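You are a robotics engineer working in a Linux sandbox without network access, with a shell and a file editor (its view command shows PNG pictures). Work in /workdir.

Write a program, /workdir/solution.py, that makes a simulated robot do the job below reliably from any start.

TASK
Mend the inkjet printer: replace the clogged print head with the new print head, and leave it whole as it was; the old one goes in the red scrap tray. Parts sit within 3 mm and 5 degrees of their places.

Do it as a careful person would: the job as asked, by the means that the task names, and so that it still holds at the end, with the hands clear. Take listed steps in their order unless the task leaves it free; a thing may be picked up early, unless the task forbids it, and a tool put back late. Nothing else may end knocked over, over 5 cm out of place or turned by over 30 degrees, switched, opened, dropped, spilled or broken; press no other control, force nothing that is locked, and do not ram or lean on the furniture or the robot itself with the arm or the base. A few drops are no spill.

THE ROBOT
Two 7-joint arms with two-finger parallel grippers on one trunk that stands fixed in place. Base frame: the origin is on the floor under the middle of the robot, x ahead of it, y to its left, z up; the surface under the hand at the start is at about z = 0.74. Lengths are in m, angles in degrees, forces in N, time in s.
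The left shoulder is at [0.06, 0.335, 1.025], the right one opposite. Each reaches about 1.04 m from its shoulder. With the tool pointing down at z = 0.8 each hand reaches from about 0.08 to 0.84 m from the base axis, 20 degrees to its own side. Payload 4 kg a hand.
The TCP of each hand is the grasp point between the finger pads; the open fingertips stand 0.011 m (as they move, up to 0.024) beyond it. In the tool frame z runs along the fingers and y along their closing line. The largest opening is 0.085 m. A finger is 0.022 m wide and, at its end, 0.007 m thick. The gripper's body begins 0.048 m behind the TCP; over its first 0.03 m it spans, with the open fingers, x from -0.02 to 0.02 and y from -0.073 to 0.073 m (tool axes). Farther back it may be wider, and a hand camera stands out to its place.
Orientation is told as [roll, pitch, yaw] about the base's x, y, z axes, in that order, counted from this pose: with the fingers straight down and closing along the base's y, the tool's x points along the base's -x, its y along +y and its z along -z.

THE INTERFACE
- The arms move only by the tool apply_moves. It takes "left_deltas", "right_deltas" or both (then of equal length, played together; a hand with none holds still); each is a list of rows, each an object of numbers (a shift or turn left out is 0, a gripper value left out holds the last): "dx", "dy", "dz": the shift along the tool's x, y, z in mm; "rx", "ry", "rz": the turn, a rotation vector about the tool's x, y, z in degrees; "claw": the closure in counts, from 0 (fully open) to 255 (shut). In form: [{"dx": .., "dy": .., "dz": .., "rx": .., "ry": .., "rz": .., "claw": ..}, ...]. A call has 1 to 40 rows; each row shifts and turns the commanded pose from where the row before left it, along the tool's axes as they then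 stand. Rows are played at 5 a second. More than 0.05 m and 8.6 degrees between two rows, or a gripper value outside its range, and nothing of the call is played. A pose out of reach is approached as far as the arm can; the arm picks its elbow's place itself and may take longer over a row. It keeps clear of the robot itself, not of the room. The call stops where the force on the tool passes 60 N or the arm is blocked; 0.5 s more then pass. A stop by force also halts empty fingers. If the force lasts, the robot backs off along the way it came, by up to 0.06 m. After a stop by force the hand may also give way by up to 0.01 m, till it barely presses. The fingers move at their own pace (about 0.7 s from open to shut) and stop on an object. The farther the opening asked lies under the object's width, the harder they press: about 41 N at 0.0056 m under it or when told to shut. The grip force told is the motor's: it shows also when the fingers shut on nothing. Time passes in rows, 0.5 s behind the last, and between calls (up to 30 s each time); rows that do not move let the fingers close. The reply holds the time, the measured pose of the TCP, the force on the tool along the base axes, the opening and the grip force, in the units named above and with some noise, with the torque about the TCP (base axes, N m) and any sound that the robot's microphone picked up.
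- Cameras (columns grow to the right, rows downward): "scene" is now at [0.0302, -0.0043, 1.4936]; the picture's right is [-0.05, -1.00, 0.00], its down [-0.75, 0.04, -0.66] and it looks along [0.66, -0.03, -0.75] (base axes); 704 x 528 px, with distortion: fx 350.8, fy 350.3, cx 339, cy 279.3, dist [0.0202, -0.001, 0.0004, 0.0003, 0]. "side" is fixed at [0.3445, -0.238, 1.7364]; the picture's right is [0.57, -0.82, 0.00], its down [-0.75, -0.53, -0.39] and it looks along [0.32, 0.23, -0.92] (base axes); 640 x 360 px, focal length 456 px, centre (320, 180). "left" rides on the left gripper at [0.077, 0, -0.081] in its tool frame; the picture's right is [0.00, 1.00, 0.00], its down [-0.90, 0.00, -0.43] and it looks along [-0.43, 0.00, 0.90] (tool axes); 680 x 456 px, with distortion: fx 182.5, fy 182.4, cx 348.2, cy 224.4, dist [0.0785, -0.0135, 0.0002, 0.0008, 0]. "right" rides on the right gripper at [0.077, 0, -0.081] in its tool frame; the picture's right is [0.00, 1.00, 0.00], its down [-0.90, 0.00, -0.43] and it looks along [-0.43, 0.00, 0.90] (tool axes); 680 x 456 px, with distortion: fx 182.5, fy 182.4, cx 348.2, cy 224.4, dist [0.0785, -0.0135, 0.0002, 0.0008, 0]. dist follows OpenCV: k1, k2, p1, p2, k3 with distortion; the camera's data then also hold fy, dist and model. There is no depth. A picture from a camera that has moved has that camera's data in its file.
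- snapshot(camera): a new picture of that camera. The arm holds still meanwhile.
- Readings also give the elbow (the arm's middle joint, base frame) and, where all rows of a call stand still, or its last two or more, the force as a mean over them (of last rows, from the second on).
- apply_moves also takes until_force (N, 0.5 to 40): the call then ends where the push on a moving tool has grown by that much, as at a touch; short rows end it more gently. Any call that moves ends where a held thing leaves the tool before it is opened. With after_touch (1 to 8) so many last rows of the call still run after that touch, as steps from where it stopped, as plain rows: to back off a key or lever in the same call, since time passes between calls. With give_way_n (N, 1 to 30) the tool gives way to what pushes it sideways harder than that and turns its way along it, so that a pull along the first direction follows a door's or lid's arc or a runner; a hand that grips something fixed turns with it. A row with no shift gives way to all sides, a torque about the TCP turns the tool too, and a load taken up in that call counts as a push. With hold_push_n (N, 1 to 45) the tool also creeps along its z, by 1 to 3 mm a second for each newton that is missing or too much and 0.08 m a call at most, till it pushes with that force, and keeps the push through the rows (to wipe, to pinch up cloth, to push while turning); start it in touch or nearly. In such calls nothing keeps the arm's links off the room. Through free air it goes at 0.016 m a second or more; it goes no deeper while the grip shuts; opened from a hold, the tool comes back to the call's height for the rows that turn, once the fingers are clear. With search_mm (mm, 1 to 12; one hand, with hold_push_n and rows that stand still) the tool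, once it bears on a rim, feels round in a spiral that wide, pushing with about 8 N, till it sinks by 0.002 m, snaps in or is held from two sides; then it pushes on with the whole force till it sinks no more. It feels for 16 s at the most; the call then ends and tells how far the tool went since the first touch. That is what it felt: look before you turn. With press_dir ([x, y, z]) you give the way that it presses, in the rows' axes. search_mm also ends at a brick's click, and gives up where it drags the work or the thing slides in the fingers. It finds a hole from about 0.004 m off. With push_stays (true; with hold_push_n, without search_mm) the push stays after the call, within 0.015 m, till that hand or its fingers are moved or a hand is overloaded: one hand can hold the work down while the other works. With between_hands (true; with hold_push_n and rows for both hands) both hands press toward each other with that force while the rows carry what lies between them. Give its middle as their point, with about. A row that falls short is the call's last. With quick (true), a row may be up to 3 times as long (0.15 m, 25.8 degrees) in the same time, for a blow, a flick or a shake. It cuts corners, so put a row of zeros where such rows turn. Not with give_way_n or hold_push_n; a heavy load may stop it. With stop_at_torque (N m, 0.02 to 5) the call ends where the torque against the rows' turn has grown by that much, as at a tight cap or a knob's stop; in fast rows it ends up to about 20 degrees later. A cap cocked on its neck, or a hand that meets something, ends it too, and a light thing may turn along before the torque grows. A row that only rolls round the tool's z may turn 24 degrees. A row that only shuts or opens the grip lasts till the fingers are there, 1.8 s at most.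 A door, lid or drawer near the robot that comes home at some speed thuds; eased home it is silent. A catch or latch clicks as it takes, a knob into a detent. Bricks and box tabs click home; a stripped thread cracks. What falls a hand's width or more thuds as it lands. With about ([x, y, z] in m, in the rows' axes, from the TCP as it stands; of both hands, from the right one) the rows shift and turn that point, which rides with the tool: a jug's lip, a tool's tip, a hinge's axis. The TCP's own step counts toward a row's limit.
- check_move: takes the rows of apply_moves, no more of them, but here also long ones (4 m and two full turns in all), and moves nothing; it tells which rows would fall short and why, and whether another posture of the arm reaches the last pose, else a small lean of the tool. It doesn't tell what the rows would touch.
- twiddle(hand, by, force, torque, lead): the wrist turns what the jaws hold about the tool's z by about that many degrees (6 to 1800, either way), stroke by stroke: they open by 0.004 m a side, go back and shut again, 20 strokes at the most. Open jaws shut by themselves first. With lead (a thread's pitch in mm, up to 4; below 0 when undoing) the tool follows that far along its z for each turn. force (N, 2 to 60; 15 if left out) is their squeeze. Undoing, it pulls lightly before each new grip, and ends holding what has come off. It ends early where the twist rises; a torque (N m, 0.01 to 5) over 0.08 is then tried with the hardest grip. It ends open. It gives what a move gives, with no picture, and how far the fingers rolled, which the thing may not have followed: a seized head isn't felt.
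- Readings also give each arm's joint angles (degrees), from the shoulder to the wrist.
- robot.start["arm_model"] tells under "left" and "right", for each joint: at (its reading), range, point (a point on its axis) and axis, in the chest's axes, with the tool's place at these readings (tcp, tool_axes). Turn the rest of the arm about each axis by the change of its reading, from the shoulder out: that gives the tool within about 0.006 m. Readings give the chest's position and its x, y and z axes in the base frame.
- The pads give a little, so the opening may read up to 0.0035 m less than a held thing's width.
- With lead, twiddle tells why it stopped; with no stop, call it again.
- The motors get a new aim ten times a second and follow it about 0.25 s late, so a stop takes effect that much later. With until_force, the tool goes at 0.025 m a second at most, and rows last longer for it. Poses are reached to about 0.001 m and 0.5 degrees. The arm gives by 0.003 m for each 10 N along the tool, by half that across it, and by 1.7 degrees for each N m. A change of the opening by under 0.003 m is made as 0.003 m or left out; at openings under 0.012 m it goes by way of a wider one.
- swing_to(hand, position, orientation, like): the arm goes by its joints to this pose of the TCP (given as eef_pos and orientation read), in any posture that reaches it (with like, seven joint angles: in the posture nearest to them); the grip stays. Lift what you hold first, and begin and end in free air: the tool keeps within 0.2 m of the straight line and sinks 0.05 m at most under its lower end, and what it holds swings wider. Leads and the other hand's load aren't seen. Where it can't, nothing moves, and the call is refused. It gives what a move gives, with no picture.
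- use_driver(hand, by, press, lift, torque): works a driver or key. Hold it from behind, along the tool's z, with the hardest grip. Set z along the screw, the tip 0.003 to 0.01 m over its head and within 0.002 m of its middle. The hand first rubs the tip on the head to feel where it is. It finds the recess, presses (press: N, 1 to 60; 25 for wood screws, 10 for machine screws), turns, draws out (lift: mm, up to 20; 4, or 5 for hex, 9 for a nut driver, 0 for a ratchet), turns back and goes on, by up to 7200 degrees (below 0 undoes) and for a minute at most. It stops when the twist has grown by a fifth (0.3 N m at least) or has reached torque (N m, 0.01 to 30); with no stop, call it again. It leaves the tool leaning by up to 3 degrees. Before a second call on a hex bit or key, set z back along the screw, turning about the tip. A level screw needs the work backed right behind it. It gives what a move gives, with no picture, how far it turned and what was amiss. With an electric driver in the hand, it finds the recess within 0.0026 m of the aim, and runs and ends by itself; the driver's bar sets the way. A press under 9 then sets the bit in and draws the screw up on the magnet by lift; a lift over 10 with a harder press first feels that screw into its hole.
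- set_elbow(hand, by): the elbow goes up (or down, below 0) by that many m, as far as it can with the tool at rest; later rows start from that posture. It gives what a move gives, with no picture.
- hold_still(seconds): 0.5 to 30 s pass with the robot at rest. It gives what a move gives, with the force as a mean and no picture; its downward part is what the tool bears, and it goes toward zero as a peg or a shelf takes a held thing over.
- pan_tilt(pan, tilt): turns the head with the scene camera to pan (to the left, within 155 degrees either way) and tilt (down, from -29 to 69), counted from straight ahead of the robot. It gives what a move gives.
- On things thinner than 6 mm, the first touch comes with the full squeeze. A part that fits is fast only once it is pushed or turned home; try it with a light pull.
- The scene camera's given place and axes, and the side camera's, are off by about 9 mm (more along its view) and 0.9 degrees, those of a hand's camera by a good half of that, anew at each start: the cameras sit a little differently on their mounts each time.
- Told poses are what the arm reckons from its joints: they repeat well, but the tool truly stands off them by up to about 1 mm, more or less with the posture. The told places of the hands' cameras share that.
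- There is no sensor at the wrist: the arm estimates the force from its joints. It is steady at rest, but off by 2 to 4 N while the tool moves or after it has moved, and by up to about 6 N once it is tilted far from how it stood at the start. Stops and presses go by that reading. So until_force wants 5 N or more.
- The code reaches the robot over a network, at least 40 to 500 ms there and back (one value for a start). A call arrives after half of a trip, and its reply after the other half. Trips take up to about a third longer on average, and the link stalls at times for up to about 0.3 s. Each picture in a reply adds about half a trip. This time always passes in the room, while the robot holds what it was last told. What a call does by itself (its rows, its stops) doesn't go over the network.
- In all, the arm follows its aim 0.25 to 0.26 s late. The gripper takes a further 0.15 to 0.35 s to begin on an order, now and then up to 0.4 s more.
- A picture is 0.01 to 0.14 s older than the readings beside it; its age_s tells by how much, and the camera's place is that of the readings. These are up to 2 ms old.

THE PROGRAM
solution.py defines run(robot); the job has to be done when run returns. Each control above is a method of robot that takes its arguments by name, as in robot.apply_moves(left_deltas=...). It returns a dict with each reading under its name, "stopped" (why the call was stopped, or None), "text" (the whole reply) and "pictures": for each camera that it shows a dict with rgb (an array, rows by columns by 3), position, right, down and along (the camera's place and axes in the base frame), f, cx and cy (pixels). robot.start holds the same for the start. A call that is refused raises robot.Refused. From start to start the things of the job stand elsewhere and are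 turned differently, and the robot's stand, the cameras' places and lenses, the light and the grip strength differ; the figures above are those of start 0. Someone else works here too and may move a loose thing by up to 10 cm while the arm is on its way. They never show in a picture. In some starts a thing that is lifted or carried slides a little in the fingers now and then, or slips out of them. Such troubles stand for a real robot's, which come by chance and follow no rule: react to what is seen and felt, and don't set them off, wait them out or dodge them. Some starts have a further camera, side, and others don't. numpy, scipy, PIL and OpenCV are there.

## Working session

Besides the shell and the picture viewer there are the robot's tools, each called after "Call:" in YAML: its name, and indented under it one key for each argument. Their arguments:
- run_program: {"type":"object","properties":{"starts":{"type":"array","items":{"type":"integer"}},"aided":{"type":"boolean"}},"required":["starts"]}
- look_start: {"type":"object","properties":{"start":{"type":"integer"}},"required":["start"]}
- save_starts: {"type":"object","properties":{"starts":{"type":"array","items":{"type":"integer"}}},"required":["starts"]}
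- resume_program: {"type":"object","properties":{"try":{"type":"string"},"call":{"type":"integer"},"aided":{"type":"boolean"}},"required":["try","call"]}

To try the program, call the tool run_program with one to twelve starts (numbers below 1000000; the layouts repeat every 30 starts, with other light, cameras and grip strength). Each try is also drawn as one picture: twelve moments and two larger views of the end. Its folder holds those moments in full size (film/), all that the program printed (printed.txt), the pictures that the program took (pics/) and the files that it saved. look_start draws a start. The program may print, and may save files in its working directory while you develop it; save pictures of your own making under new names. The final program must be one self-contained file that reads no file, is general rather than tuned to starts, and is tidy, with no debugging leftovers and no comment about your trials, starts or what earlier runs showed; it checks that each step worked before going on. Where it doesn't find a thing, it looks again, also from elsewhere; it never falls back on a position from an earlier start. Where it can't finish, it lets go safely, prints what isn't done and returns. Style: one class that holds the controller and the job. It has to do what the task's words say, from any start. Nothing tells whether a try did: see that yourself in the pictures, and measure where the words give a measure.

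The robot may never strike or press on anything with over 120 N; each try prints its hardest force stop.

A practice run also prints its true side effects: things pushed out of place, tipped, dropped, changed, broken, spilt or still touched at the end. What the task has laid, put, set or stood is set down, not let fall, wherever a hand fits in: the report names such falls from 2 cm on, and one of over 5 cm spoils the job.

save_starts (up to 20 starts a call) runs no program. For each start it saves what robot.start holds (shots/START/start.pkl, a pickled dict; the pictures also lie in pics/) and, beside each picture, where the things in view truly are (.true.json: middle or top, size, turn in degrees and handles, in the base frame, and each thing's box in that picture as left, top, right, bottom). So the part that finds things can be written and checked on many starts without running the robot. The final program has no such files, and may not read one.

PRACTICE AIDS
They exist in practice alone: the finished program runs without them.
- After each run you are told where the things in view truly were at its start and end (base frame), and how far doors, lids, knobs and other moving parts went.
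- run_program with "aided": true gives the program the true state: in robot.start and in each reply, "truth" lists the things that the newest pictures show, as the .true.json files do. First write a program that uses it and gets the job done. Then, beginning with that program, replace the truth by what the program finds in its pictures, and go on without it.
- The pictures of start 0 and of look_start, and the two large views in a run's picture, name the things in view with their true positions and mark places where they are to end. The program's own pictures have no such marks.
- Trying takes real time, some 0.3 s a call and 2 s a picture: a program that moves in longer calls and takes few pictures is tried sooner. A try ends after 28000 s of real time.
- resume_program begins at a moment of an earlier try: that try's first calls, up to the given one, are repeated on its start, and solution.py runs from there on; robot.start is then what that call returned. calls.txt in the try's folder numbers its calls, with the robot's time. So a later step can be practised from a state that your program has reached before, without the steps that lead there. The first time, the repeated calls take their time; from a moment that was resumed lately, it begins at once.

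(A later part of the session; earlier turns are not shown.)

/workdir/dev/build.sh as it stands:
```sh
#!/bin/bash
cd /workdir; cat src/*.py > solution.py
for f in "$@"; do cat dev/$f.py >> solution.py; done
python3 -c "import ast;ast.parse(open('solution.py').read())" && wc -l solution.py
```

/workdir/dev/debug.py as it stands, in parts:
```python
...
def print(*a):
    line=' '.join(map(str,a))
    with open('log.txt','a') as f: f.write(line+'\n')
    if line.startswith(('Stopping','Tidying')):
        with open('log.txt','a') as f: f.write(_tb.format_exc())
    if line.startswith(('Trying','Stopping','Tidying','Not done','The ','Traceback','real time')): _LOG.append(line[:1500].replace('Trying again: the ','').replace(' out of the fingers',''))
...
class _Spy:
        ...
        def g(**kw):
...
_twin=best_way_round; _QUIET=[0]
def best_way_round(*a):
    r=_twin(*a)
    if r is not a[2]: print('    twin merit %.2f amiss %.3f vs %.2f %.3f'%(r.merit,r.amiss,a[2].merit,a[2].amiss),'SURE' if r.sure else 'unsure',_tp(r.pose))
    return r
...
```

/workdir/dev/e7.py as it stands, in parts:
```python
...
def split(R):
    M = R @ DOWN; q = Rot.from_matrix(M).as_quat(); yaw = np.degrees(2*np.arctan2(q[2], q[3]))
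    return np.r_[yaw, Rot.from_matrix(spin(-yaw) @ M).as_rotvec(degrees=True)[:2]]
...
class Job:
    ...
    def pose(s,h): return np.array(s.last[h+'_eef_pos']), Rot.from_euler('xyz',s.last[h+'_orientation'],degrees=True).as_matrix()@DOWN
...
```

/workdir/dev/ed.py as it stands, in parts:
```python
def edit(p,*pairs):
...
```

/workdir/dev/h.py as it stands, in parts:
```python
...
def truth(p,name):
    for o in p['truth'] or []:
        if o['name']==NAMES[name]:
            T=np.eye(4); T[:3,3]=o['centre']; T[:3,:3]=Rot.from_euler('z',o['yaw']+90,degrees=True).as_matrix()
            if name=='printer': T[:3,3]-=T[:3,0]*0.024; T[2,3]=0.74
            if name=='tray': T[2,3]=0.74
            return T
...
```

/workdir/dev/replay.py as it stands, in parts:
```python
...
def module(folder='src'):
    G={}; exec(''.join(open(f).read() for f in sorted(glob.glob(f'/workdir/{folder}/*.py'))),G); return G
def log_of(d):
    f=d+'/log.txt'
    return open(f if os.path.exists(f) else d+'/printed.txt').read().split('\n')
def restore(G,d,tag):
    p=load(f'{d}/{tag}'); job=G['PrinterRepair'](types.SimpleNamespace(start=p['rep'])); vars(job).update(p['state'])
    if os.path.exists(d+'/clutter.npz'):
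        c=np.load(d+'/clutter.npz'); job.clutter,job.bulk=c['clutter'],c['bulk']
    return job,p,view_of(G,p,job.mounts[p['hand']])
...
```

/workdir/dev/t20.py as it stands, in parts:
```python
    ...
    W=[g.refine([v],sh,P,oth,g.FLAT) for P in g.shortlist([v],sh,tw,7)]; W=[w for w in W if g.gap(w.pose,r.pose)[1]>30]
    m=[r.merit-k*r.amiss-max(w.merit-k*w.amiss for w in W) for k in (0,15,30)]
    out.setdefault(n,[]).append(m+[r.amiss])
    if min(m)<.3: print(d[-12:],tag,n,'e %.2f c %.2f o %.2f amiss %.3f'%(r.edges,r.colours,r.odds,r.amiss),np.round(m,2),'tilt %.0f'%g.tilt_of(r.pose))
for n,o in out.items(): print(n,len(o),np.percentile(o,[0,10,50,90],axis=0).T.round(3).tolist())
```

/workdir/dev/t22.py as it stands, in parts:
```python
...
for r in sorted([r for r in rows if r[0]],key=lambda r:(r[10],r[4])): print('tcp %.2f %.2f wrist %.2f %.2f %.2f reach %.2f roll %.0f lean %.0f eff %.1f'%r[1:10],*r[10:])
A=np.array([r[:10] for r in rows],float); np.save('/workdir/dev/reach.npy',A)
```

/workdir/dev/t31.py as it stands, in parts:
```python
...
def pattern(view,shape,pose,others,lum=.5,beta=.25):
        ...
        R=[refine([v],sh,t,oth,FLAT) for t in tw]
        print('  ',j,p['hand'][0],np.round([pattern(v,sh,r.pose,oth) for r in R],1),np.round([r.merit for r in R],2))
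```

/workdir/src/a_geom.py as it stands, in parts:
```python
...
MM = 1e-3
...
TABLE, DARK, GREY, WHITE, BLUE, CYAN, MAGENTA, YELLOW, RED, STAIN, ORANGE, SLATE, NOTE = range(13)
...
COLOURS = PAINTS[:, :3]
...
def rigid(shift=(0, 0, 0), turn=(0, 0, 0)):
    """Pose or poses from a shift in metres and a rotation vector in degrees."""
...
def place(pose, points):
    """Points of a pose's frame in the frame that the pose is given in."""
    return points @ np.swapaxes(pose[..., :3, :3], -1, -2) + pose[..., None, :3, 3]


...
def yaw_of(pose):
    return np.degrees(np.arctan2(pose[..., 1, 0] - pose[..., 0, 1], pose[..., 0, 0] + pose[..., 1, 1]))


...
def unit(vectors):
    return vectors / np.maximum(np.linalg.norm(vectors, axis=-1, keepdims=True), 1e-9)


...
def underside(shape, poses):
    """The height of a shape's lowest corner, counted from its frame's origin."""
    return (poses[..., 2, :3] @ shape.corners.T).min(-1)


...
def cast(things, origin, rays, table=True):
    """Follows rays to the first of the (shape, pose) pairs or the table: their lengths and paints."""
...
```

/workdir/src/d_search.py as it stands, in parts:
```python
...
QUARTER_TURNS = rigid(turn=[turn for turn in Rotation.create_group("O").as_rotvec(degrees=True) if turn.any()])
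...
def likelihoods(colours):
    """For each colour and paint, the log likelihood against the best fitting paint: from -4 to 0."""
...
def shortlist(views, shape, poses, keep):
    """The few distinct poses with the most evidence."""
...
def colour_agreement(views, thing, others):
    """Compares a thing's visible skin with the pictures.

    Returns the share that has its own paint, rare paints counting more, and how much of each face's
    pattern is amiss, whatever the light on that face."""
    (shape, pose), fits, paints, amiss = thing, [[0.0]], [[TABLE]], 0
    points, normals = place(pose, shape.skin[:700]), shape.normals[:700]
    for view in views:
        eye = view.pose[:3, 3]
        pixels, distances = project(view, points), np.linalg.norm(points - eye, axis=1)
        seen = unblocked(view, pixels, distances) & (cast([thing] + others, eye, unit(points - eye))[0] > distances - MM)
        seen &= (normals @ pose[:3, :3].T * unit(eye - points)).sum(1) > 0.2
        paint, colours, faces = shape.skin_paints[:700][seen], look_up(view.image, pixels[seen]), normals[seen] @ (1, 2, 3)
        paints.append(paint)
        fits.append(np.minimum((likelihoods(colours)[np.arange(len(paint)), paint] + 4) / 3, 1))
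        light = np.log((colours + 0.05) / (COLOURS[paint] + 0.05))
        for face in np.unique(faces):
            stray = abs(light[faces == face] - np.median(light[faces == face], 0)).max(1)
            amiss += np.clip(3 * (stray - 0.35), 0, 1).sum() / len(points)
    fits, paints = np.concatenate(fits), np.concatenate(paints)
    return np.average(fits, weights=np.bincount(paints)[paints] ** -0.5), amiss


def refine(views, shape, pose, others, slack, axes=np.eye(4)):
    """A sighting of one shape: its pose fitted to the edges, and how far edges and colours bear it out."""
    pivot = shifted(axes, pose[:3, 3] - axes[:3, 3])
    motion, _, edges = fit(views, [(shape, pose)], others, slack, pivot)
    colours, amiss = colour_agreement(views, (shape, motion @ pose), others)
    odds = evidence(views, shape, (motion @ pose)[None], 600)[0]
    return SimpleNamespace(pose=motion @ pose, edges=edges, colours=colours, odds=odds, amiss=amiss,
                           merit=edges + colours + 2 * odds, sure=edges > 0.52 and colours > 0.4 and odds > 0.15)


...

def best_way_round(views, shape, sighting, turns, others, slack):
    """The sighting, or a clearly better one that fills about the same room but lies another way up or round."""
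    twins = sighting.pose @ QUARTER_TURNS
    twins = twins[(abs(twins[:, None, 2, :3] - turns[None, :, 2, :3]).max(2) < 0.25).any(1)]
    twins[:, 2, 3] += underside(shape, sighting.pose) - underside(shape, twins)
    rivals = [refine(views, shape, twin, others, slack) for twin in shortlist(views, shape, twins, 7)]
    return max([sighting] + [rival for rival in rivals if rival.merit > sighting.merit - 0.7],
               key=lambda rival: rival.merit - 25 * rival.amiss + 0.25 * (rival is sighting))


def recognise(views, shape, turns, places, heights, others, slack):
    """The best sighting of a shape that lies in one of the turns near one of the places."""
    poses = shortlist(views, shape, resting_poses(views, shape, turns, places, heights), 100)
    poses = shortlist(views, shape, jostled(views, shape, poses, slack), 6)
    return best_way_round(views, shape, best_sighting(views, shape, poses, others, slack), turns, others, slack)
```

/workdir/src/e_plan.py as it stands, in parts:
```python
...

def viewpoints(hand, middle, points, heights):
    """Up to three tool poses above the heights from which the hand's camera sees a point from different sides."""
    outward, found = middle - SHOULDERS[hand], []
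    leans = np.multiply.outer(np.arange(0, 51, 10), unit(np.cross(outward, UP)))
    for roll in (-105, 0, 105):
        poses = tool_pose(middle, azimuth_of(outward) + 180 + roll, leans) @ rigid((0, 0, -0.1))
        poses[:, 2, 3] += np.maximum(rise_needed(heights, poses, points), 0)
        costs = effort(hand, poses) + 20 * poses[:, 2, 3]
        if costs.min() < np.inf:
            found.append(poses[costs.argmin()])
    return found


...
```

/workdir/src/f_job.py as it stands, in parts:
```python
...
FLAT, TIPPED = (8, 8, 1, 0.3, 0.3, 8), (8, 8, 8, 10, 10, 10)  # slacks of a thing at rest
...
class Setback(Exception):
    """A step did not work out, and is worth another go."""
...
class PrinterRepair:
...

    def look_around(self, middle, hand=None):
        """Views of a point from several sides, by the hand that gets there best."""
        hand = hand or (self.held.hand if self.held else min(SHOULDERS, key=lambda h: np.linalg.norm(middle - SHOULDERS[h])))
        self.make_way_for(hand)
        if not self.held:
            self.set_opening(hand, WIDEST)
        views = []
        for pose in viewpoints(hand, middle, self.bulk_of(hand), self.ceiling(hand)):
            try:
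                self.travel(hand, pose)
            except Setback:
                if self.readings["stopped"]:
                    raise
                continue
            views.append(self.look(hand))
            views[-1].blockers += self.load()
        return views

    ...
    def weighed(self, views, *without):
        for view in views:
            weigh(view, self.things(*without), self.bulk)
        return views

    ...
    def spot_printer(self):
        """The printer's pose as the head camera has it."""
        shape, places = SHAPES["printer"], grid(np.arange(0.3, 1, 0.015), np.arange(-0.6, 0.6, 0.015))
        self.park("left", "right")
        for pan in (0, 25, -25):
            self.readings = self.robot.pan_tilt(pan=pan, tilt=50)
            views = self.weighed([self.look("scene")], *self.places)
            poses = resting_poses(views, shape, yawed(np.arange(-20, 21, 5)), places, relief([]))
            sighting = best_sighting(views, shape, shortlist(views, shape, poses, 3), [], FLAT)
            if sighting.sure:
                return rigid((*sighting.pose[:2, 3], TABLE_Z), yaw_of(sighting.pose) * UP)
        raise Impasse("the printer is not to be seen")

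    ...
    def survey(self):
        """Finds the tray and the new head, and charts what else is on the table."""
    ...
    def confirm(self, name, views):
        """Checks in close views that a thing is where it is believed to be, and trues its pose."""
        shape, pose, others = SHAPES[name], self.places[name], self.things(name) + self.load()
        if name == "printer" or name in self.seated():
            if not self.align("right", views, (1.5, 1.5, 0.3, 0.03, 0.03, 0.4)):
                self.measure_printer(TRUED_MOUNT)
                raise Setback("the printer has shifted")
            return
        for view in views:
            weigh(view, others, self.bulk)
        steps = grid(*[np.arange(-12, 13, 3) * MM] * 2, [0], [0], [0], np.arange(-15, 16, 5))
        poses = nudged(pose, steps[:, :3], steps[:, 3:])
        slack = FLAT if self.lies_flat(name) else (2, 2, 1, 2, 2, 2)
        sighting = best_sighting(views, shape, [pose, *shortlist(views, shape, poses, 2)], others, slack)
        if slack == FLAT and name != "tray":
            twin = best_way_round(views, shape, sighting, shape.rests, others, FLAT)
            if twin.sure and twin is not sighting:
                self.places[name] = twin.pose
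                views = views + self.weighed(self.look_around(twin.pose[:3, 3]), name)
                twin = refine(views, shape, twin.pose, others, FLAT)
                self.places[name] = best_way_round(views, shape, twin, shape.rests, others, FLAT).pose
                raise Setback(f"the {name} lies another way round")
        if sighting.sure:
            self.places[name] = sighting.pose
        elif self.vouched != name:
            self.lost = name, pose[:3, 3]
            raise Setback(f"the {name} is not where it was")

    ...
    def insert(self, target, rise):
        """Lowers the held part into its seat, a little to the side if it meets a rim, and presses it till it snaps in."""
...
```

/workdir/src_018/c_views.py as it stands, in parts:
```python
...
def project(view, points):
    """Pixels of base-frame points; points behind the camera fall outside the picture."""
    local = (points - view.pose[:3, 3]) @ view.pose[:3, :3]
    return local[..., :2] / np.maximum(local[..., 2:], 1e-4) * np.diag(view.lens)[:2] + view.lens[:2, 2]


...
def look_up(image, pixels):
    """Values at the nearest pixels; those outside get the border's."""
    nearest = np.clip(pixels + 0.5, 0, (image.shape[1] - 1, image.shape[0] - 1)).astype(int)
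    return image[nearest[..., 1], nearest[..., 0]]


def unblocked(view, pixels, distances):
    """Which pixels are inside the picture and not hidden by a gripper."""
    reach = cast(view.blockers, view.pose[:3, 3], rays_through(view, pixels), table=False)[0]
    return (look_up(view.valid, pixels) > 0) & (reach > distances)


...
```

```bash
cd /workdir/dev; cat > /tmp/e3.py <<'EOF'
import sys; sys.path.insert(0,'/workdir/dev')
from ed import edit
edit('/workdir/src/d_search.py',
(('''    Returns the share that has its own paint''','''def refine('''),'''    Returns the share that has its own paint, rare paints counting more, and how far the patterns on
    its faces show, whatever the light on each: below zero where they are missing."""
    (shape, pose), fits, paints, pattern = thing, [[0.0]], [[TABLE]], 0
    points, normals = place(pose, shape.skin[:700]), shape.normals[:700]
    for view in views:
        eye = view.pose[:3, 3]
        pixels, distances = project(view, points), np.linalg.norm(points - eye, axis=1)
        facing = (normals @ pose[:3, :3].T * unit(eye - points)).sum(1)
        seen = unblocked(view, pixels, distances) & (facing > 0.2)
        seen &= cast([thing] + others, eye, unit(points - eye))[0] > distances - MM
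        paint, colours, faces = shape.skin_paints[:700][seen], look_up(view.image, pixels[seen]), normals[seen] @ (1, 2, 3)
        paints.append(paint)
        fits.append(np.minimum((likelihoods(colours)[np.arange(len(paint)), paint] + 4) / 3, 1))
        tints = np.log(np.array([colours, COLOURS[paint]]) + 0.03) @ (np.eye(3) - 1 / 6)  # brightness counts half
        for face in (faces == face for face in np.unique(faces)):
            shown, painted = tints[:, face] - tints[:, face].mean(1, keepdims=True)
            pattern += ((shown - 0.17 * painted) * painted).sum(1) @ facing[seen][face] / len(points)
    fits, paints = np.concatenate(fits), np.concatenate(paints)
    return np.average(fits, weights=np.bincount(paints)[paints] ** -0.5), pattern


'''),
('colours, amiss = colour','colours, pattern = colour'),('amiss=amiss','pattern=pattern'),
(('def best_way_round','def recognise'),'''def best_way_round(views, shape, sighting, turns, others, slack, margin=0.0):
    """The sighting, or one better by a margin that fills about the same room but lies another way up or round."""
    twins = sighting.pose @ QUARTER_TURNS
    twins = twins[(abs(twins[:, None, 2, :3] - turns[None, :, 2, :3]).max(2) < 0.25).any(1)]
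    twins[:, 2, 3] += underside(shape, sighting.pose) - underside(shape, twins)
    rivals = [refine(views, shape, twin, others, slack) for twin in shortlist(views, shape, twins, 9)]
    return max([sighting] + [rival for rival in rivals if rival.merit > sighting.merit - 0.6],
               key=lambda rival: rival.merit + 400 * rival.pattern + margin * (rival is sighting))


'''))
edit('/workdir/src/e_plan.py',
('def viewpoints(hand, middle, points, heights):','def viewpoints(hand, middle, aside, points, heights):'),
('@ rigid((0, 0, -0.1))','@ rigid((0, aside, -0.1))'))
edit('/workdir/src/f_job.py',
('''    def look_around(self, middle, hand=None):
        """Views of a point from several sides, by the hand that gets there best."""''','''    def look_around(self, middle, hand=None, aside=0.0):
        """Views of a point from several sides, by the hand that gets there best; from farther aside they are flatter."""'''),
('viewpoints(hand, middle, self.bulk_of','viewpoints(hand, middle, aside, self.bulk_of'),
(('''        if slack == FLAT and name != "tray":''','''        if sighting.sure:
            self.places[name] = sighting.pose'''),'''        if slack == FLAT and name not in ("tray", self.vouched):
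            twin = best_way_round(views, shape, sighting, shape.rests, others, FLAT, margin=0.8)
            if twin.sure and twin is not sighting:
                self.places[name], self.vouched = twin.pose, name
                views = views + self.weighed(self.look_around(twin.pose[:3, 3], aside=0.13), name)
                twin = refine(views, shape, twin.pose, others, FLAT)
                self.places[name] = best_way_round(views, shape, twin, shape.rests, others, FLAT).pose
                raise Setback(f"the {name} lies another way round")
'''))
edit('/workdir/dev/debug.py',('''def best_way_round(*a):
    r=_twin(*a)
    if r is not a[2]: print('    twin merit %.2f amiss %.3f vs %.2f %.3f'%(r.merit,r.amiss,a[2].merit,a[2].amiss)''','''def best_way_round(*a,**k):
    r=_twin(*a,**k)
    if r is not a[2]: print('    twin merit %.2f pattern %.2f vs %.2f %.2f'%(r.merit,400*r.pattern,a[2].merit,400*a[2].pattern)'''))
edit('/workdir/dev/t31.py',("np.round([pattern(v,sh,r.pose,oth) for r in R],1),np.round([r.merit for r in R],2)","np.round([400*r.pattern for r in R],1),np.round([r.merit+400*r.pattern for r in R],1)"))
edit('/workdir/dev/t20.py',("r.merit-k*r.amiss-max(w.merit-k*w.amiss for w in W) for k in (0,15,30)","r.merit+k*r.pattern-max(w.merit+k*w.pattern for w in W) for k in (0,200,400)"),("m+[r.amiss]","m+[400*r.pattern]"),("r.odds,r.amiss)","r.odds,400*r.pattern)"),("amiss %","pattern %"),("min(m)<.3","m[2]<.3"),("twin" if 0 else "tw,7)","tw,9)"))
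EOF
python3 /tmp/e3.py; python3 t20.py 0 1 > /tmp/h0.txt 2>&1 & python3 t31.py 018_start3:colour:83:87 018_start23:black:36:40 018_start24:colour:36:40 018_start24:colour:28:32; wait; cat /tmp/h0.txt
```

```text
018_start3:colour:83:87
   top [[-1, 0, 0], [1, 0, 0], [1, 0, 0], [-1, 0, 0], [0, 1, 0], [0, -1, 0], [0, 1, 0], [0, -1, 0]]
   83 l [-1.8  0.   0.  -2.2 -1.5  0.   0.  -1.7] [-0.7  2.5  2.6 -1.1  0.1  2.6  2.6 -0. ]
   84 r [-0.4 -0.7  0.   0.  -0.  -0.4 -0.  -1. ] [2.4 2.  3.3 3.4 3.6 2.2 3.6 1.7]
   85 r [ 0.  -1.  -0.8  0.   0.  -0.4 -0.3  0. ] [2.7 1.1 1.2 2.6 2.9 2.1 2.2 3. ]
   86 r [-0.  -0.  -1.  -0.4 -1.  -0.   0.6 -0. ] [3.5 3.3 2.  2.6 2.1 3.6 3.9 3.8]
   87 r [ 0.  -1.1 -0.9  0.   0.  -0.6 -0.2  0. ] [2.4 0.8 1.1 2.5 2.7 1.7 2.1 2.7]
018_start23:black:36:40
   top [[-1, 0, 0], [1, 0, 0], [1, 0, 0], [-1, 0, 0], [0, 1, 0], [0, -1, 0], [0, 1, 0], [0, -1, 0]]
   36 l [-1.7  0.   0.  -2.8  0.   0.   0.   0. ] [ 0.8  3.4  3.4 -0.3  3.4  3.4  3.4  3.4]
   37 r [ 0.  0.  0.  0.  0. -0.  0.  0.] [3.7 3.4 3.3 3.7 3.6 3.5 3.6 3.7]
   38 r [ 0.  -0.2 -0.9  0.   0.   0.   0.   0. ] [3.1 2.8 2.  3.1 3.4 3.6 3.4 3.6]
   39 r [ 0.   0.   0.   0.  -0.7  0.  -0.4  0. ] [3.2 3.2 3.2 3.2 2.4 3.4 2.7 3.4]
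   40 r [ 0.   0.   0.   0.   0.  -1.8  0.   1.1] [3.1 3.1 3.  3.  3.4 1.4 3.4 4.7]
018_start24:colour:36:40
   top [[0, 1, 0], [0, -1, 0], [0, -1, 0], [0, 1, 0], [1, 0, 0], [-1, 0, 0], [1, 0, 0], [-1, 0, 0]]
   36 l [ 0.7 -0.  -0.  -1.  -0.2  0.   0.  -1.1] [3.1 2.2 2.2 0.9 1.2 1.8 1.8 0.5]
   37 r [ 0.  -0.5 -0.4  0.   0.  -0.3 -0.4  0. ] [3.6 2.2 2.3 3.5 3.3 2.6 2.4 3.5]
   38 r [ 0.   0.  -0.4 -0.7 -0.5  0.  -0.9  0. ] [3.1 3.1 2.1 1.8 1.5 3.  1.2 3. ]
   39 r [ 0.8  0.   0.  -1.  -0.2  0.   0.  -1.1] [4.4 3.6 3.5 1.9 2.7 3.5 3.2 2.1]
   40 r [ 1.4  0.   0.  -1.3 -0.2  0.   0.  -1.4] [5.  3.2 3.2 1.5 2.4 2.9 2.9 1.5]
018_start24:colour:28:32
   top [[1, 1, 0], [-1, -1, 0], [-1, -1, 0], [1, 1, 0], [-1, 1, 0], [1, -1, 0], [-1, 1, 0], [1, -1, 0]]
   28 r [-1.3  0.   0.   1.3 -1.2  0.   0.  -0.4] [1.  2.7 2.7 3.9 1.  2.5 2.4 1.7]
   29 r [ 0.  -0.1 -0.3  0.   0.  -0.2 -0.1  0. ] [3.5 2.9 2.6 3.3 3.1 2.9 2.7 3.4]
   30 r [0. 0. 0. 0. 0. 0. 0. 0.] [2.7 2.5 2.5 2.6 2.6 2.3 2.4 2.5]
   31 r [-0. -0. -0. -0. -0. -0. -0. -0.] [3.3 3.1 3.  3.4 3.1 2.9 2.8 3.1]
   32 r [-1.2  0.   0.   1.6 -1.3  0.   0.  -0.4] [1.  2.7 2.7 4.2 1.1 2.5 2.5 1.8]
/015_start13 049_right black cartridge e 0.93 c 0.71 o 0.62 pattern 0.000 [-0.05 -0.05 -0.05] tilt 90
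/015_start16 086_right colour cartridge e 0.92 c 0.71 o 0.25 pattern 0.000 [0.01 0.01 0.01] tilt 90
/015_start17 029_left new head e 0.24 c 0.38 o -0.13 pattern -0.064 [-0.28  0.05  0.09] tilt 0
/015_start20 029_right black cartridge e 0.84 c 0.84 o 0.82 pattern 0.000 [-0.04  0.    0.  ] tilt 90
/015_start20 032_right black cartridge e 0.80 c 0.69 o 0.55 pattern 0.000 [-0.05 -0.05 -0.05] tilt 90
/015_start20 033_left black cartridge e 0.71 c 0.53 o 0.62 pattern -0.215 [-0.16 -0.27 -0.38] tilt 90
s/015_start3 029_right black cartridge e 0.49 c 0.54 o 0.36 pattern -2.060 [-0.88 -1.91 -2.94] tilt 90
s/015_start3 030_left black cartridge e 0.62 c 0.78 o 0.17 pattern 0.000 [-0.63 -0.34 -0.05] tilt 180
colour cartridge 36 [[0.01, 0.99, 1.302, 1.446], [0.01, 6.057, 6.986, 7.721], [0.01, 10.794, 12.652, 13.989], [0.0, 9.473, 11.412, 12.728]]
black cartridge 46 [[-0.877, -0.045, 0.67, 0.776], [-1.907, -0.023, 4.942, 5.742], [-2.937, -0.023, 8.872, 10.422], [-2.06, 0.0, 8.01, 9.701]]
old head 31 [[1.151, 1.314, 1.899, 2.123], [3.701, 4.065, 4.884, 5.265], [6.052, 6.562, 7.553, 8.383], [4.997, 5.367, 6.08, 7.129]]
new head 48 [[-0.282, 1.144, 1.483, 1.958], [0.05, 3.72, 4.477, 5.248], [0.09, 6.181, 7.445, 8.634], [-0.064, 5.489, 6.877, 7.803]]
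```

```bash
cd /workdir/dev; cat > t32.py <<'EOF'
"""replay of the surveys"""
from replay import *
G=module(); g=types.SimpleNamespace(**G)
for d in sorted(glob.glob('/workdir/runs/'+sys.argv[2]))[int(sys.argv[1])::2]:
    L=[l for l in log_of(d) if not l.startswith('      #')]; tags=[]
    for l in L:
        if l.startswith('    look'): tag=l.split()[1]
        if l.startswith('  survey'): tags.append(tag)
    for tag in tags[-1:]:
        job,p,v=restore(G,d,tag); job.park=lambda *a:None; job.look=lambda c:v
        job.survey(); print(d[-12:],tag,[((job.places[n]-truth(p,n))[:3,3]*1e3).round().tolist()+[round((g.yaw_of(job.places[n])-g.yaw_of(truth(p,n))+m/2)%m-m/2)] if truth(p,n) is not None else g.place(job.places[n],np.zeros((1,3))).round(3).tolist() for n,m in(('tray',90),('new head',360))],flush=True)
EOF
python3 t32.py 0 '01[48]*' > /tmp/h0.txt 2>&1 & python3 t32.py 1 '01[48]*' > /tmp/h1.txt 2>&1; wait; cat /tmp/h0.txt /tmp/h1.txt; grep -h '  survey' ../runs/018*/log.txt | cut -c1-150 | tail -4
```

```text
s/014_start1 008_left [[-1.0, -3.0, -1.0, 1], [-385.0, -330.0, -1.0, -2]]
/014_start11 008_left [[1.0, 2.0, -1.0, 2], [-406.0, -365.0, -0.0, -2]]
/014_start13 008_left [[2.0, -2.0, -1.0, 0], [-394.0, -349.0, -0.0, -63]]
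/014_start15 008_left [[5.0, 0.0, -1.0, -1], [3.0, -3.0, -0.0, -1]]
s/014_start2 008_left [[-4.0, -2.0, -0.0, 1], [-363.0, -313.0, -1.0, -72]]
s/014_start3 008_left [[-2.0, -2.0, -1.0, 1], [-416.0, -293.0, 1.0, 57]]
/018_start11 012_scene [[[0.57, 0.207, 0.738]], [-3.0, 0.0, -0.0, 0]]
/018_start17 012_scene [[[0.62, 0.06, 0.739]], [-1.0, 5.0, 0.0, 1]]
/018_start20 012_scene [[[0.574, 0.108, 0.738]], [6.0, 3.0, -2.0, 0]]
/018_start23 012_scene [[[0.619, 0.158, 0.738]], [-2.0, 3.0, -1.0, 0]]
/018_start26 012_scene [[[0.572, 0.159, 0.738]], [1.0, 1.0, 0.0, -1]]
/014_start10 008_left [[2.0, -4.0, -1.0, 0], [-370.0, -340.0, -0.0, 71]]
/014_start12 008_left [[3.0, -2.0, -1.0, -1], [-380.0, -313.0, 0.0, 25]]
/014_start14 008_left [[1.0, -1.0, 0.0, 0], [-410.0, -333.0, -1.0, 175]]
/014_start18 008_left [[3.0, -0.0, -1.0, -1], [-428.0, -416.0, -1.0, 60]]
/014_start27 008_left [[1.0, -2.0, -1.0, 0], [-2.0, -5.0, -1.0, -1]]
s/014_start9 008_left [[-3.0, -1.0, -1.0, 1], [-404.0, -311.0, -0.0, -18]]
/018_start13 012_scene [[[0.624, 0.158, 0.739]], [3.0, 1.0, -0.0, 0]]
s/018_start2 012_scene [[[0.565, 0.058, 0.74]], [-4.0, 5.0, -1.0, 0]]
/018_start22 012_scene [[[0.62, 0.157, 0.739]], [-2.0, 1.0, -2.0, 0]]
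/018_start24 012_scene [[[0.572, 0.158, 0.739]], [1.0, 2.0, -1.0, 0]]
s/018_start3 012_scene [[[0.568, 0.109, 0.739]], [-5.0, 5.0, 1.0, 0]]
  survey ['p[569.6, 159.1, 739.9] yaw -0.1 tilt 0.0', 'p[730.2, 119.4, 764.5] yaw 155.8 tilt 0.0']
  survey ['p[571.1, 158.3, 739.8] yaw 179.8 tilt 0.0', 'p[730.5, 118.5, 764.4] yaw 155.5 tilt 0.0']
  survey ['p[566.7, 106.9, 740.0] yaw 0.7 tilt 0.0', 'p[752.7, 78.2, 764.8] yaw -18.5 tilt 0.1']
  survey ['p[566.6, 108.8, 740.0] yaw -89.4 tilt 0.0', 'p[752.7, 79.8, 764.5] yaw -18.8 tilt 0.1']
```

```bash
cd /workdir/dev; sed -i "s/if l.startswith('    look'): tag=/if l.startswith('    look') and 'scene' in l: tag=/" t32.py; python3 t32.py 0 '01[2-5]*' > /tmp/h0.txt 2>&1 & python3 t32.py 1 '01[2-5]*' > /tmp/h1.txt 2>&1; wait; cat /tmp/h0.txt /tmp/h1.txt | sed 's/.*scene//' | cut -c1-80; cd ..; dev/build.sh debug
```

```text
 [[[0.617, 0.056, 0.738]], [-2.0, 3.0, -2.0, 2]]
 [[[0.616, 0.236, 0.739]], [-1.0, 4.0, -1.0, 0]]
 [[[0.619, 0.06, 0.739]], [-1.0, 4.0, -0.0, 0]]
 [[[0.568, 0.106, 0.738]], [-3.0, 1.0, -2.0, 0]]
 [[[0.573, 0.209, 0.739]], [0.0, 2.0, -0.0, 0]]
 [[[0.622, 0.159, 0.739]], [3.0, 2.0, -0.0, 0]]
 [[[0.575, 0.112, 0.739]], [3.0, 4.0, -0.0, -1]]
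 [[[0.567, 0.058, 0.738]], [-3.0, 4.0, -1.0, 0]]
 [[[0.568, 0.107, 0.739]], [-1.0, 3.0, -2.0, 1]]
 [[[0.57, 0.209, 0.739]], [-2.0, 2.0, -0.0, 0]]
 [[[0.623, 0.161, 0.739]], [4.0, 5.0, 0.0, -1]]
 [[[0.568, 0.058, 0.737]], [-1.0, 4.0, -2.0, 0]]
 [[[0.57, 0.21, 0.739]], [0.0, 2.0, -0.0, -1]]
 [[[0.571, 0.159, 0.739]], [2.0, 3.0, -2.0, -1]]
 [[[0.621, 0.261, 0.738]], [1.0, 4.0, -2.0, 0]]
 [[[0.569, 0.211, 0.739]], [-1.0, 5.0, -1.0, -1]]
 [[[0.62, 0.06, 0.739]], [1.0, 5.0, -0.0, 1]]
 [[[0.572, 0.16, 0.738]], [1.0, 3.0, -1.0, 0]]
 [[[0.569, 0.158, 0.738]], [-4.0, 2.0, 0.0, 0]]
 [[[0.622, 0.262, 0.738]], [-0.0, 4.0, -1.0, 0]]
 [[[0.567, 0.256, 0.741]], [-3.0, -1.0, -0.0, 0]]
 [[[0.568, 0.109, 0.738]], [-0.0, 5.0, -1.0, 0]]
 [[[0.623, 0.157, 0.739]], [2.0, 0.0, -1.0, 0]]
 [[[0.618, 0.061, 0.739]], [-2.0, 7.0, -1.0, 0]]
 [[[0.575, 0.11, 0.738]], [7.0, 6.0, -1.0, 0]]
 [[[0.567, 0.107, 0.739]], [-2.0, 3.0, -2.0, 0]]
1569 solution.py
```

Call:
run_program:
  starts: [30,31,32,33,34,35,36,37,38,39,58,59]

```text
start 30: the program ran to its end; ended at 701 s after 289 calls; force stops 0; side effects: none; picture: runs/019_start30/film.png
truly, at the start (base frame, m): new print head middle [0.768, 0.072, 0.765], turned -1.0 degrees; black ink cartridge middle [0.671, -0.224, 0.85], turned -90.0 degrees; colour ink cartridge middle [0.671, -0.251, 0.85], turned -90.0 degrees; clogged print head middle [0.666, -0.24, 0.835], turned -90.0 degrees; scrap tray top [0.62, 0.055, 0.744], turned -90.0 degrees; inkjet printer middle [0.69, -0.24, 0.802], turned -90.0 degrees; key cap middle [0.573, -0.661, 0.746], turned -116.0 degrees; red scrap tray middle [0.62, 0.055, 0.755], turned -90.0 degrees; key cap middle [0.632, -0.662, 0.746], turned -125.0 degrees; key cap middle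 [0.683, -0.662, 0.746], turned -59.0 degrees; key cap middle [0.577, -0.713, 0.746], turned -79.0 degrees; key cap middle [0.628, -0.715, 0.746], turned -107.0 degrees; key cap middle [0.682, -0.716, 0.746], turned -59.0 degrees
truly, at the end (base frame, m): new print head middle [0.665, -0.24, 0.835], turned -91.0 degrees; black ink cartridge middle [0.67, -0.224, 0.85], turned -90.0 degrees; colour ink cartridge middle [0.67, -0.252, 0.85], turned -90.0 degrees; clogged print head middle [0.621, 0.056, 0.769], turned -30.0 degrees; scrap tray top [0.62, 0.055, 0.744], turned -90.0 degrees; key cap middle [0.573, -0.661, 0.746], turned -116.0 degrees; key cap middle [0.577, -0.713, 0.746], turned -79.0 degrees; key cap middle [0.632, -0.662, 0.746], turned -125.0 degrees
The new head and both cartridges are seated, and the old head lies in the tray. | real time 847 s, cpu 95 s

start 31: the program ran to its end; ended at 756 s after 354 calls; force stops 0; side effects: none; picture: runs/019_start31/film.png
truly, at the start (base frame, m): new print head middle [0.696, 0.09, 0.765], turned -49.0 degrees; black ink cartridge middle [0.621, -0.174, 0.85], turned -90.0 degrees; colour ink cartridge middle [0.621, -0.201, 0.85], turned -90.0 degrees; clogged print head middle [0.616, -0.19, 0.835], turned -90.0 degrees; scrap tray top [0.57, 0.105, 0.744], turned -90.0 degrees; red scrap tray middle [0.57, 0.105, 0.755], turned -90.0 degrees; inkjet printer middle [0.64, -0.19, 0.802], turned -90.0 degrees
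truly, at the end (base frame, m): new print head middle [0.617, -0.189, 0.835], turned -90.0 degrees; black ink cartridge middle [0.622, -0.173, 0.85], turned -89.0 degrees; colour ink cartridge middle [0.622, -0.2, 0.85], turned -89.0 degrees; clogged print head middle [0.567, 0.106, 0.769], turned 2.0 degrees; scrap tray top [0.57, 0.105, 0.744], turned -90.0 degrees; key cap middle [0.523, -0.611, 0.746], turned -116.0 degrees; key cap middle [0.527, -0.663, 0.746], turned -79.0 degrees; key cap middle [0.582, -0.612, 0.746], turned -125.0 degrees; key cap middle [0.578, -0.665, 0.746], turned -107.0 degrees; key cap middle [0.633, -0.612, 0.746], turned -59.0 degrees; key cap middle [0.632, -0.666, 0.746], turned -59.0 degrees
black cartridge slipped. | colour cartridge slipped. | The new head and both cartridges are seated, and the old head lies in the tray. | real time 943 s, cpu 140 s

start 32: the program ran to its end; ended at 615 s after 284 calls; force stops 0; side effects: none; picture: runs/019_start32/film.png
truly, at the start (base frame, m): new print head middle [0.73, 0.071, 0.765], turned -154.0 degrees; black ink cartridge middle [0.621, -0.224, 0.85], turned -90.0 degrees; colour ink cartridge middle [0.621, -0.251, 0.85], turned -90.0 degrees; clogged print head middle [0.616, -0.24, 0.835], turned -90.0 degrees; scrap tray top [0.57, 0.055, 0.744], turned -90.0 degrees; inkjet printer middle [0.64, -0.24, 0.802], turned -90.0 degrees; red scrap tray middle [0.57, 0.055, 0.755], turned -90.0 degrees
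truly, at the end (base frame, m): new print head middle [0.613, -0.242, 0.835], turned -92.0 degrees; black ink cartridge middle [0.619, -0.226, 0.85], turned -92.0 degrees; colour ink cartridge middle [0.618, -0.253, 0.85], turned -92.0 degrees; clogged print head middle [0.571, 0.056, 0.769], turned 45.0 degrees; scrap tray top [0.57, 0.055, 0.744], turned -90.0 degrees; key cap middle [0.523, -0.661, 0.746], turned -116.0 degrees; key cap middle [0.527, -0.713, 0.746], turned -79.0 degrees; key cap middle [0.582, -0.662, 0.746], turned -125.0 degrees; key cap middle [0.578, -0.715, 0.746], turned -107.0 degrees; key cap middle [0.633, -0.662, 0.746], turned -59.0 degrees
The new head and both cartridges are seated, and the old head lies in the tray. | real time 789 s, cpu 95 s

start 33: the program ran to its end; ended at 710 s after 341 calls; force stops 0; side effects: none; picture: runs/019_start33/film.png
truly, at the start (base frame, m): new print head middle [0.756, 0.075, 0.765], turned -109.0 degrees; black ink cartridge middle [0.621, -0.174, 0.85], turned -90.0 degrees; colour ink cartridge middle [0.621, -0.201, 0.85], turned -90.0 degrees; clogged print head middle [0.616, -0.19, 0.835], turned -90.0 degrees; scrap tray top [0.57, 0.105, 0.744], turned -90.0 degrees; inkjet printer middle [0.64, -0.19, 0.802], turned -90.0 degrees; red scrap tray middle [0.57, 0.105, 0.755], turned -90.0 degrees
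truly, at the end (base frame, m): new print head middle [0.614, -0.192, 0.835], turned -91.0 degrees; black ink cartridge middle [0.619, -0.176, 0.85], turned -91.0 degrees; colour ink cartridge middle [0.619, -0.204, 0.85], turned -91.0 degrees; clogged print head middle [0.569, 0.106, 0.769], turned 0.0 degrees; scrap tray top [0.57, 0.105, 0.744], turned -90.0 degrees; key cap middle [0.523, -0.611, 0.746], turned -116.0 degrees; key cap middle [0.527, -0.663, 0.746], turned -79.0 degrees; key cap middle [0.582, -0.612, 0.746], turned -125.0 degrees; key cap middle [0.578, -0.665, 0.746], turned -107.0 degrees; key cap middle [0.633, -0.612, 0.746], turned -59.0 degrees; key cap middle [0.632, -0.666, 0.746], turned -59.0 degrees
new head did not go into its seat. | new head did not go into its seat. | The new head and both cartridges are seated, and the old head lies in the tray. | real time 891 s, cpu 108 s

start 34: the program ran to its end; ended at 643 s after 284 calls; force stops 0; side effects: none; picture: runs/019_start34/film.png
truly, at the start (base frame, m): new print head middle [0.71, 0.175, 0.765], turned -101.0 degrees; black ink cartridge middle [0.621, -0.124, 0.85], turned -90.0 degrees; colour ink cartridge middle [0.621, -0.151, 0.85], turned -90.0 degrees; clogged print head middle [0.616, -0.14, 0.835], turned -90.0 degrees; scrap tray top [0.57, 0.155, 0.744], turned -90.0 degrees; red scrap tray middle [0.57, 0.155, 0.755], turned -90.0 degrees; inkjet printer middle [0.64, -0.14, 0.802], turned -90.0 degrees
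truly, at the end (base frame, m): new print head middle [0.613, -0.144, 0.835], turned -92.0 degrees; black ink cartridge middle [0.619, -0.128, 0.85], turned -92.0 degrees; colour ink cartridge middle [0.618, -0.156, 0.85], turned -92.0 degrees; clogged print head middle [0.571, 0.157, 0.769], turned -31.0 degrees; scrap tray top [0.57, 0.155, 0.744], turned -90.0 degrees; key cap middle [0.523, -0.561, 0.746], turned -116.0 degrees; key cap middle [0.527, -0.613, 0.746], turned -79.0 degrees; key cap middle [0.582, -0.562, 0.746], turned -125.0 degrees; key cap middle [0.578, -0.615, 0.746], turned -107.0 degrees; key cap middle [0.633, -0.562, 0.746], turned -59.0 degrees; key cap middle [0.632, -0.616, 0.746], turned -59.0 degrees
The new head and both cartridges are seated, and the old head lies in the tray. | real time 788 s, cpu 96 s

start 35: the program ran to its end; ended at 772 s after 313 calls; force stops 0; side effects: none; picture: runs/019_start35/film.png
truly, at the start (base frame, m): new print head middle [0.757, 0.181, 0.765], turned 16.0 degrees; black ink cartridge middle [0.671, -0.074, 0.85], turned -90.0 degrees; colour ink cartridge middle [0.671, -0.101, 0.85], turned -90.0 degrees; clogged print head middle [0.666, -0.09, 0.835], turned -90.0 degrees; scrap tray top [0.62, 0.205, 0.744], turned -90.0 degrees; red scrap tray middle [0.62, 0.205, 0.755], turned -90.0 degrees; inkjet printer middle [0.69, -0.09, 0.802], turned -90.0 degrees
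truly, at the end (base frame, m): new print head middle [0.667, -0.093, 0.835], turned -91.0 degrees; black ink cartridge middle [0.672, -0.076, 0.85], turned -91.0 degrees; colour ink cartridge middle [0.672, -0.104, 0.85], turned -91.0 degrees; clogged print head middle [0.594, 0.221, 0.769], turned -165.0 degrees; scrap tray top [0.62, 0.205, 0.744], turned -90.0 degrees; key cap middle [0.573, -0.512, 0.746], turned -116.0 degrees; key cap middle [0.577, -0.563, 0.746], turned -79.0 degrees; key cap middle [0.628, -0.565, 0.746], turned -107.0 degrees; key cap middle [0.632, -0.512, 0.746], turned -125.0 degrees
The new head and both cartridges are seated, and the old head lies in the tray. | real time 920 s, cpu 123 s

start 36: the program ran to its end; ended at 670 s after 310 calls; force stops 0; side effects: none; picture: runs/019_start36/film.png
truly, at the start (base frame, m): new print head middle [0.797, 0.048, 0.765], turned 118.0 degrees; black ink cartridge middle [0.671, -0.224, 0.85], turned -90.0 degrees; colour ink cartridge middle [0.671, -0.251, 0.85], turned -90.0 degrees; clogged print head middle [0.666, -0.24, 0.835], turned -90.0 degrees; scrap tray top [0.62, 0.055, 0.744], turned -90.0 degrees; red scrap tray middle [0.62, 0.055, 0.755], turned -90.0 degrees; inkjet printer middle [0.69, -0.24, 0.802], turned -90.0 degrees
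truly, at the end (base frame, m): new print head middle [0.666, -0.239, 0.835], turned -89.0 degrees; black ink cartridge middle [0.671, -0.223, 0.85], turned -89.0 degrees; colour ink cartridge middle [0.671, -0.25, 0.85], turned -89.0 degrees; clogged print head middle [0.619, 0.057, 0.769], turned -30.0 degrees; scrap tray top [0.62, 0.055, 0.744], turned -90.0 degrees; key cap middle [0.573, -0.661, 0.746], turned -116.0 degrees; key cap middle [0.577, -0.713, 0.746], turned -79.0 degrees; key cap middle [0.632, -0.662, 0.746], turned -125.0 degrees
colour cartridge slipped. | The new head and both cartridges are seated, and the old head lies in the tray. | real time 882 s, cpu 118 s

start 37: the program ran to its end; ended at 666 s after 313 calls; force stops 0; side effects: none; picture: runs/019_start37/film.png
truly, at the start (base frame, m): new print head middle [0.785, 0.154, 0.765], turned -21.0 degrees; black ink cartridge middle [0.671, -0.124, 0.85], turned -90.0 degrees; colour ink cartridge middle [0.671, -0.151, 0.85], turned -90.0 degrees; clogged print head middle [0.666, -0.14, 0.835], turned -90.0 degrees; scrap tray top [0.62, 0.155, 0.744], turned -90.0 degrees; red scrap tray middle [0.62, 0.155, 0.755], turned -90.0 degrees; inkjet printer middle [0.69, -0.14, 0.802], turned -90.0 degrees
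truly, at the end (base frame, m): new print head middle [0.663, -0.141, 0.835], turned -90.0 degrees; black ink cartridge middle [0.668, -0.125, 0.85], turned -89.0 degrees; colour ink cartridge middle [0.668, -0.152, 0.85], turned -90.0 degrees; clogged print head middle [0.621, 0.154, 0.769], turned -29.0 degrees; scrap tray top [0.62, 0.155, 0.744], turned -90.0 degrees; key cap middle [0.573, -0.562, 0.746], turned -116.0 degrees; key cap middle [0.577, -0.613, 0.746], turned -79.0 degrees; key cap middle [0.632, -0.562, 0.746], turned -125.0 degrees; key cap middle [0.628, -0.615, 0.746], turned -107.0 degrees
The new head and both cartridges are seated, and the old head lies in the tray. | real time 842 s, cpu 103 s

start 38: the program ran to its end; ended at 635 s after 304 calls; force stops 0; side effects: none; picture: runs/019_start38/film.png
truly, at the start (base frame, m): new print head middle [0.741, 0.202, 0.765], turned 49.0 degrees; black ink cartridge middle [0.621, -0.074, 0.85], turned -90.0 degrees; colour ink cartridge middle [0.621, -0.101, 0.85], turned -90.0 degrees; clogged print head middle [0.616, -0.09, 0.835], turned -90.0 degrees; scrap tray top [0.57, 0.205, 0.744], turned -90.0 degrees; inkjet printer middle [0.64, -0.09, 0.802], turned -90.0 degrees; red scrap tray middle [0.57, 0.205, 0.755], turned -90.0 degrees
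truly, at the end (base frame, m): new print head middle [0.618, -0.1, 0.835], turned -92.0 degrees; black ink cartridge middle [0.624, -0.084, 0.85], turned -92.0 degrees; colour ink cartridge middle [0.623, -0.112, 0.85], turned -92.0 degrees; clogged print head middle [0.571, 0.205, 0.769], turned 165.0 degrees; scrap tray top [0.57, 0.205, 0.744], turned -90.0 degrees; key cap middle [0.523, -0.512, 0.746], turned -116.0 degrees; key cap middle [0.527, -0.563, 0.746], turned -79.0 degrees; key cap middle [0.578, -0.565, 0.746], turned -107.0 degrees; key cap middle [0.582, -0.512, 0.746], turned -125.0 degrees; key cap middle [0.632, -0.512, 0.746], turned -59.0 degrees; key cap middle [0.632, -0.567, 0.746], turned -59.0 degrees
The new head and both cartridges are seated, and the old head lies in the tray. | real time 814 s, cpu 103 s

start 39: the program ran to its end; ended at 760 s after 345 calls; force stops 0; side effects: none; picture: runs/019_start39/film.png
truly, at the start (base frame, m): new print head middle [0.727, 0.091, 0.765], turned 149.0 degrees; black ink cartridge middle [0.621, -0.174, 0.85], turned -90.0 degrees; colour ink cartridge middle [0.621, -0.201, 0.85], turned -90.0 degrees; clogged print head middle [0.616, -0.19, 0.835], turned -90.0 degrees; scrap tray top [0.57, 0.105, 0.744], turned -90.0 degrees; inkjet printer middle [0.64, -0.19, 0.802], turned -90.0 degrees; red scrap tray middle [0.57, 0.105, 0.755], turned -90.0 degrees
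truly, at the end (base frame, m): new print head middle [0.616, -0.19, 0.835], turned -90.0 degrees; black ink cartridge middle [0.621, -0.174, 0.85], turned -90.0 degrees; colour ink cartridge middle [0.621, -0.202, 0.85], turned -90.0 degrees; clogged print head middle [0.571, 0.107, 0.769], turned 1.0 degrees; scrap tray top [0.57, 0.105, 0.744], turned -90.0 degrees; key cap middle [0.523, -0.611, 0.746], turned -116.0 degrees; key cap middle [0.527, -0.663, 0.746], turned -79.0 degrees; key cap middle [0.582, -0.612, 0.746], turned -125.0 degrees; key cap middle [0.578, -0.665, 0.746], turned -107.0 degrees; key cap middle [0.633, -0.612, 0.746], turned -59.0 degrees; key cap middle [0.632, -0.666, 0.746], turned -59.0 degrees
fingers missed the new head. | new head did not go into its seat. | The new head and both cartridges are seated, and the old head lies in the tray. | real time 939 s, cpu 136 s

start 58: the program ran to its end; ended at 964 s after 452 calls; force stops 0; side effects: none; picture: runs/019_start58/film.png
truly, at the start (base frame, m): new print head middle [0.778, 0.111, 0.765], turned 39.0 degrees; black ink cartridge middle [0.671, -0.124, 0.85], turned -90.0 degrees; colour ink cartridge middle [0.671, -0.151, 0.85], turned -90.0 degrees; clogged print head middle [0.666, -0.14, 0.835], turned -90.0 degrees; scrap tray top [0.62, 0.155, 0.744], turned -90.0 degrees; inkjet printer middle [0.69, -0.14, 0.802], turned -90.0 degrees; red scrap tray middle [0.62, 0.155, 0.755], turned -90.0 degrees
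truly, at the end (base frame, m): new print head middle [0.664, -0.146, 0.835], turned -91.0 degrees; black ink cartridge middle [0.669, -0.13, 0.85], turned -92.0 degrees; colour ink cartridge middle [0.669, -0.158, 0.85], turned -91.0 degrees; clogged print head middle [0.62, 0.159, 0.769], turned -44.0 degrees; scrap tray top [0.62, 0.155, 0.744], turned -90.0 degrees; key cap middle [0.573, -0.562, 0.746], turned -116.0 degrees; key cap middle [0.577, -0.613, 0.746], turned -79.0 degrees; key cap middle [0.632, -0.562, 0.746], turned -125.0 degrees; key cap middle [0.628, -0.615, 0.746], turned -107.0 degrees
new head did not go into its seat. | new head did not go into its seat. | new head did not go into its seat. | new head did not go into its seat. | new head did not go into its seat. | The new head and both cartridges are seated, and the old head lies in the tray. | real time 1127 s, cpu 131 s

start 59: the program ran to its end; ended at 728 s after 306 calls; force stops 0; side effects: none; picture: runs/019_start59/film.png
truly, at the start (base frame, m): new print head middle [0.799, 0.167, 0.765], turned -175.0 degrees; black ink cartridge middle [0.671, -0.124, 0.85], turned -90.0 degrees; colour ink cartridge middle [0.671, -0.151, 0.85], turned -90.0 degrees; clogged print head middle [0.666, -0.14, 0.835], turned -90.0 degrees; scrap tray top [0.674, 0.153, 0.744], turned 177.0 degrees; inkjet printer middle [0.69, -0.14, 0.802], turned -90.0 degrees; red scrap tray middle [0.674, 0.153, 0.755], turned 177.0 degrees
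truly, at the end (base frame, m): new print head middle [0.667, -0.142, 0.835], turned -90.0 degrees; black ink cartridge middle [0.673, -0.125, 0.85], turned -90.0 degrees; colour ink cartridge middle [0.672, -0.153, 0.85], turned -90.0 degrees; clogged print head middle [0.674, 0.154, 0.769], turned -2.0 degrees; scrap tray top [0.674, 0.153, 0.744], turned 177.0 degrees; key cap middle [0.573, -0.561, 0.746], turned -116.0 degrees; key cap middle [0.577, -0.613, 0.746], turned -79.0 degrees; key cap middle [0.632, -0.562, 0.746], turned -125.0 degrees; key cap middle [0.628, -0.615, 0.746], turned -107.0 degrees
The new head and both cartridges are seated, and the old head lies in the tray. | real time 870 s, cpu 103 s
```

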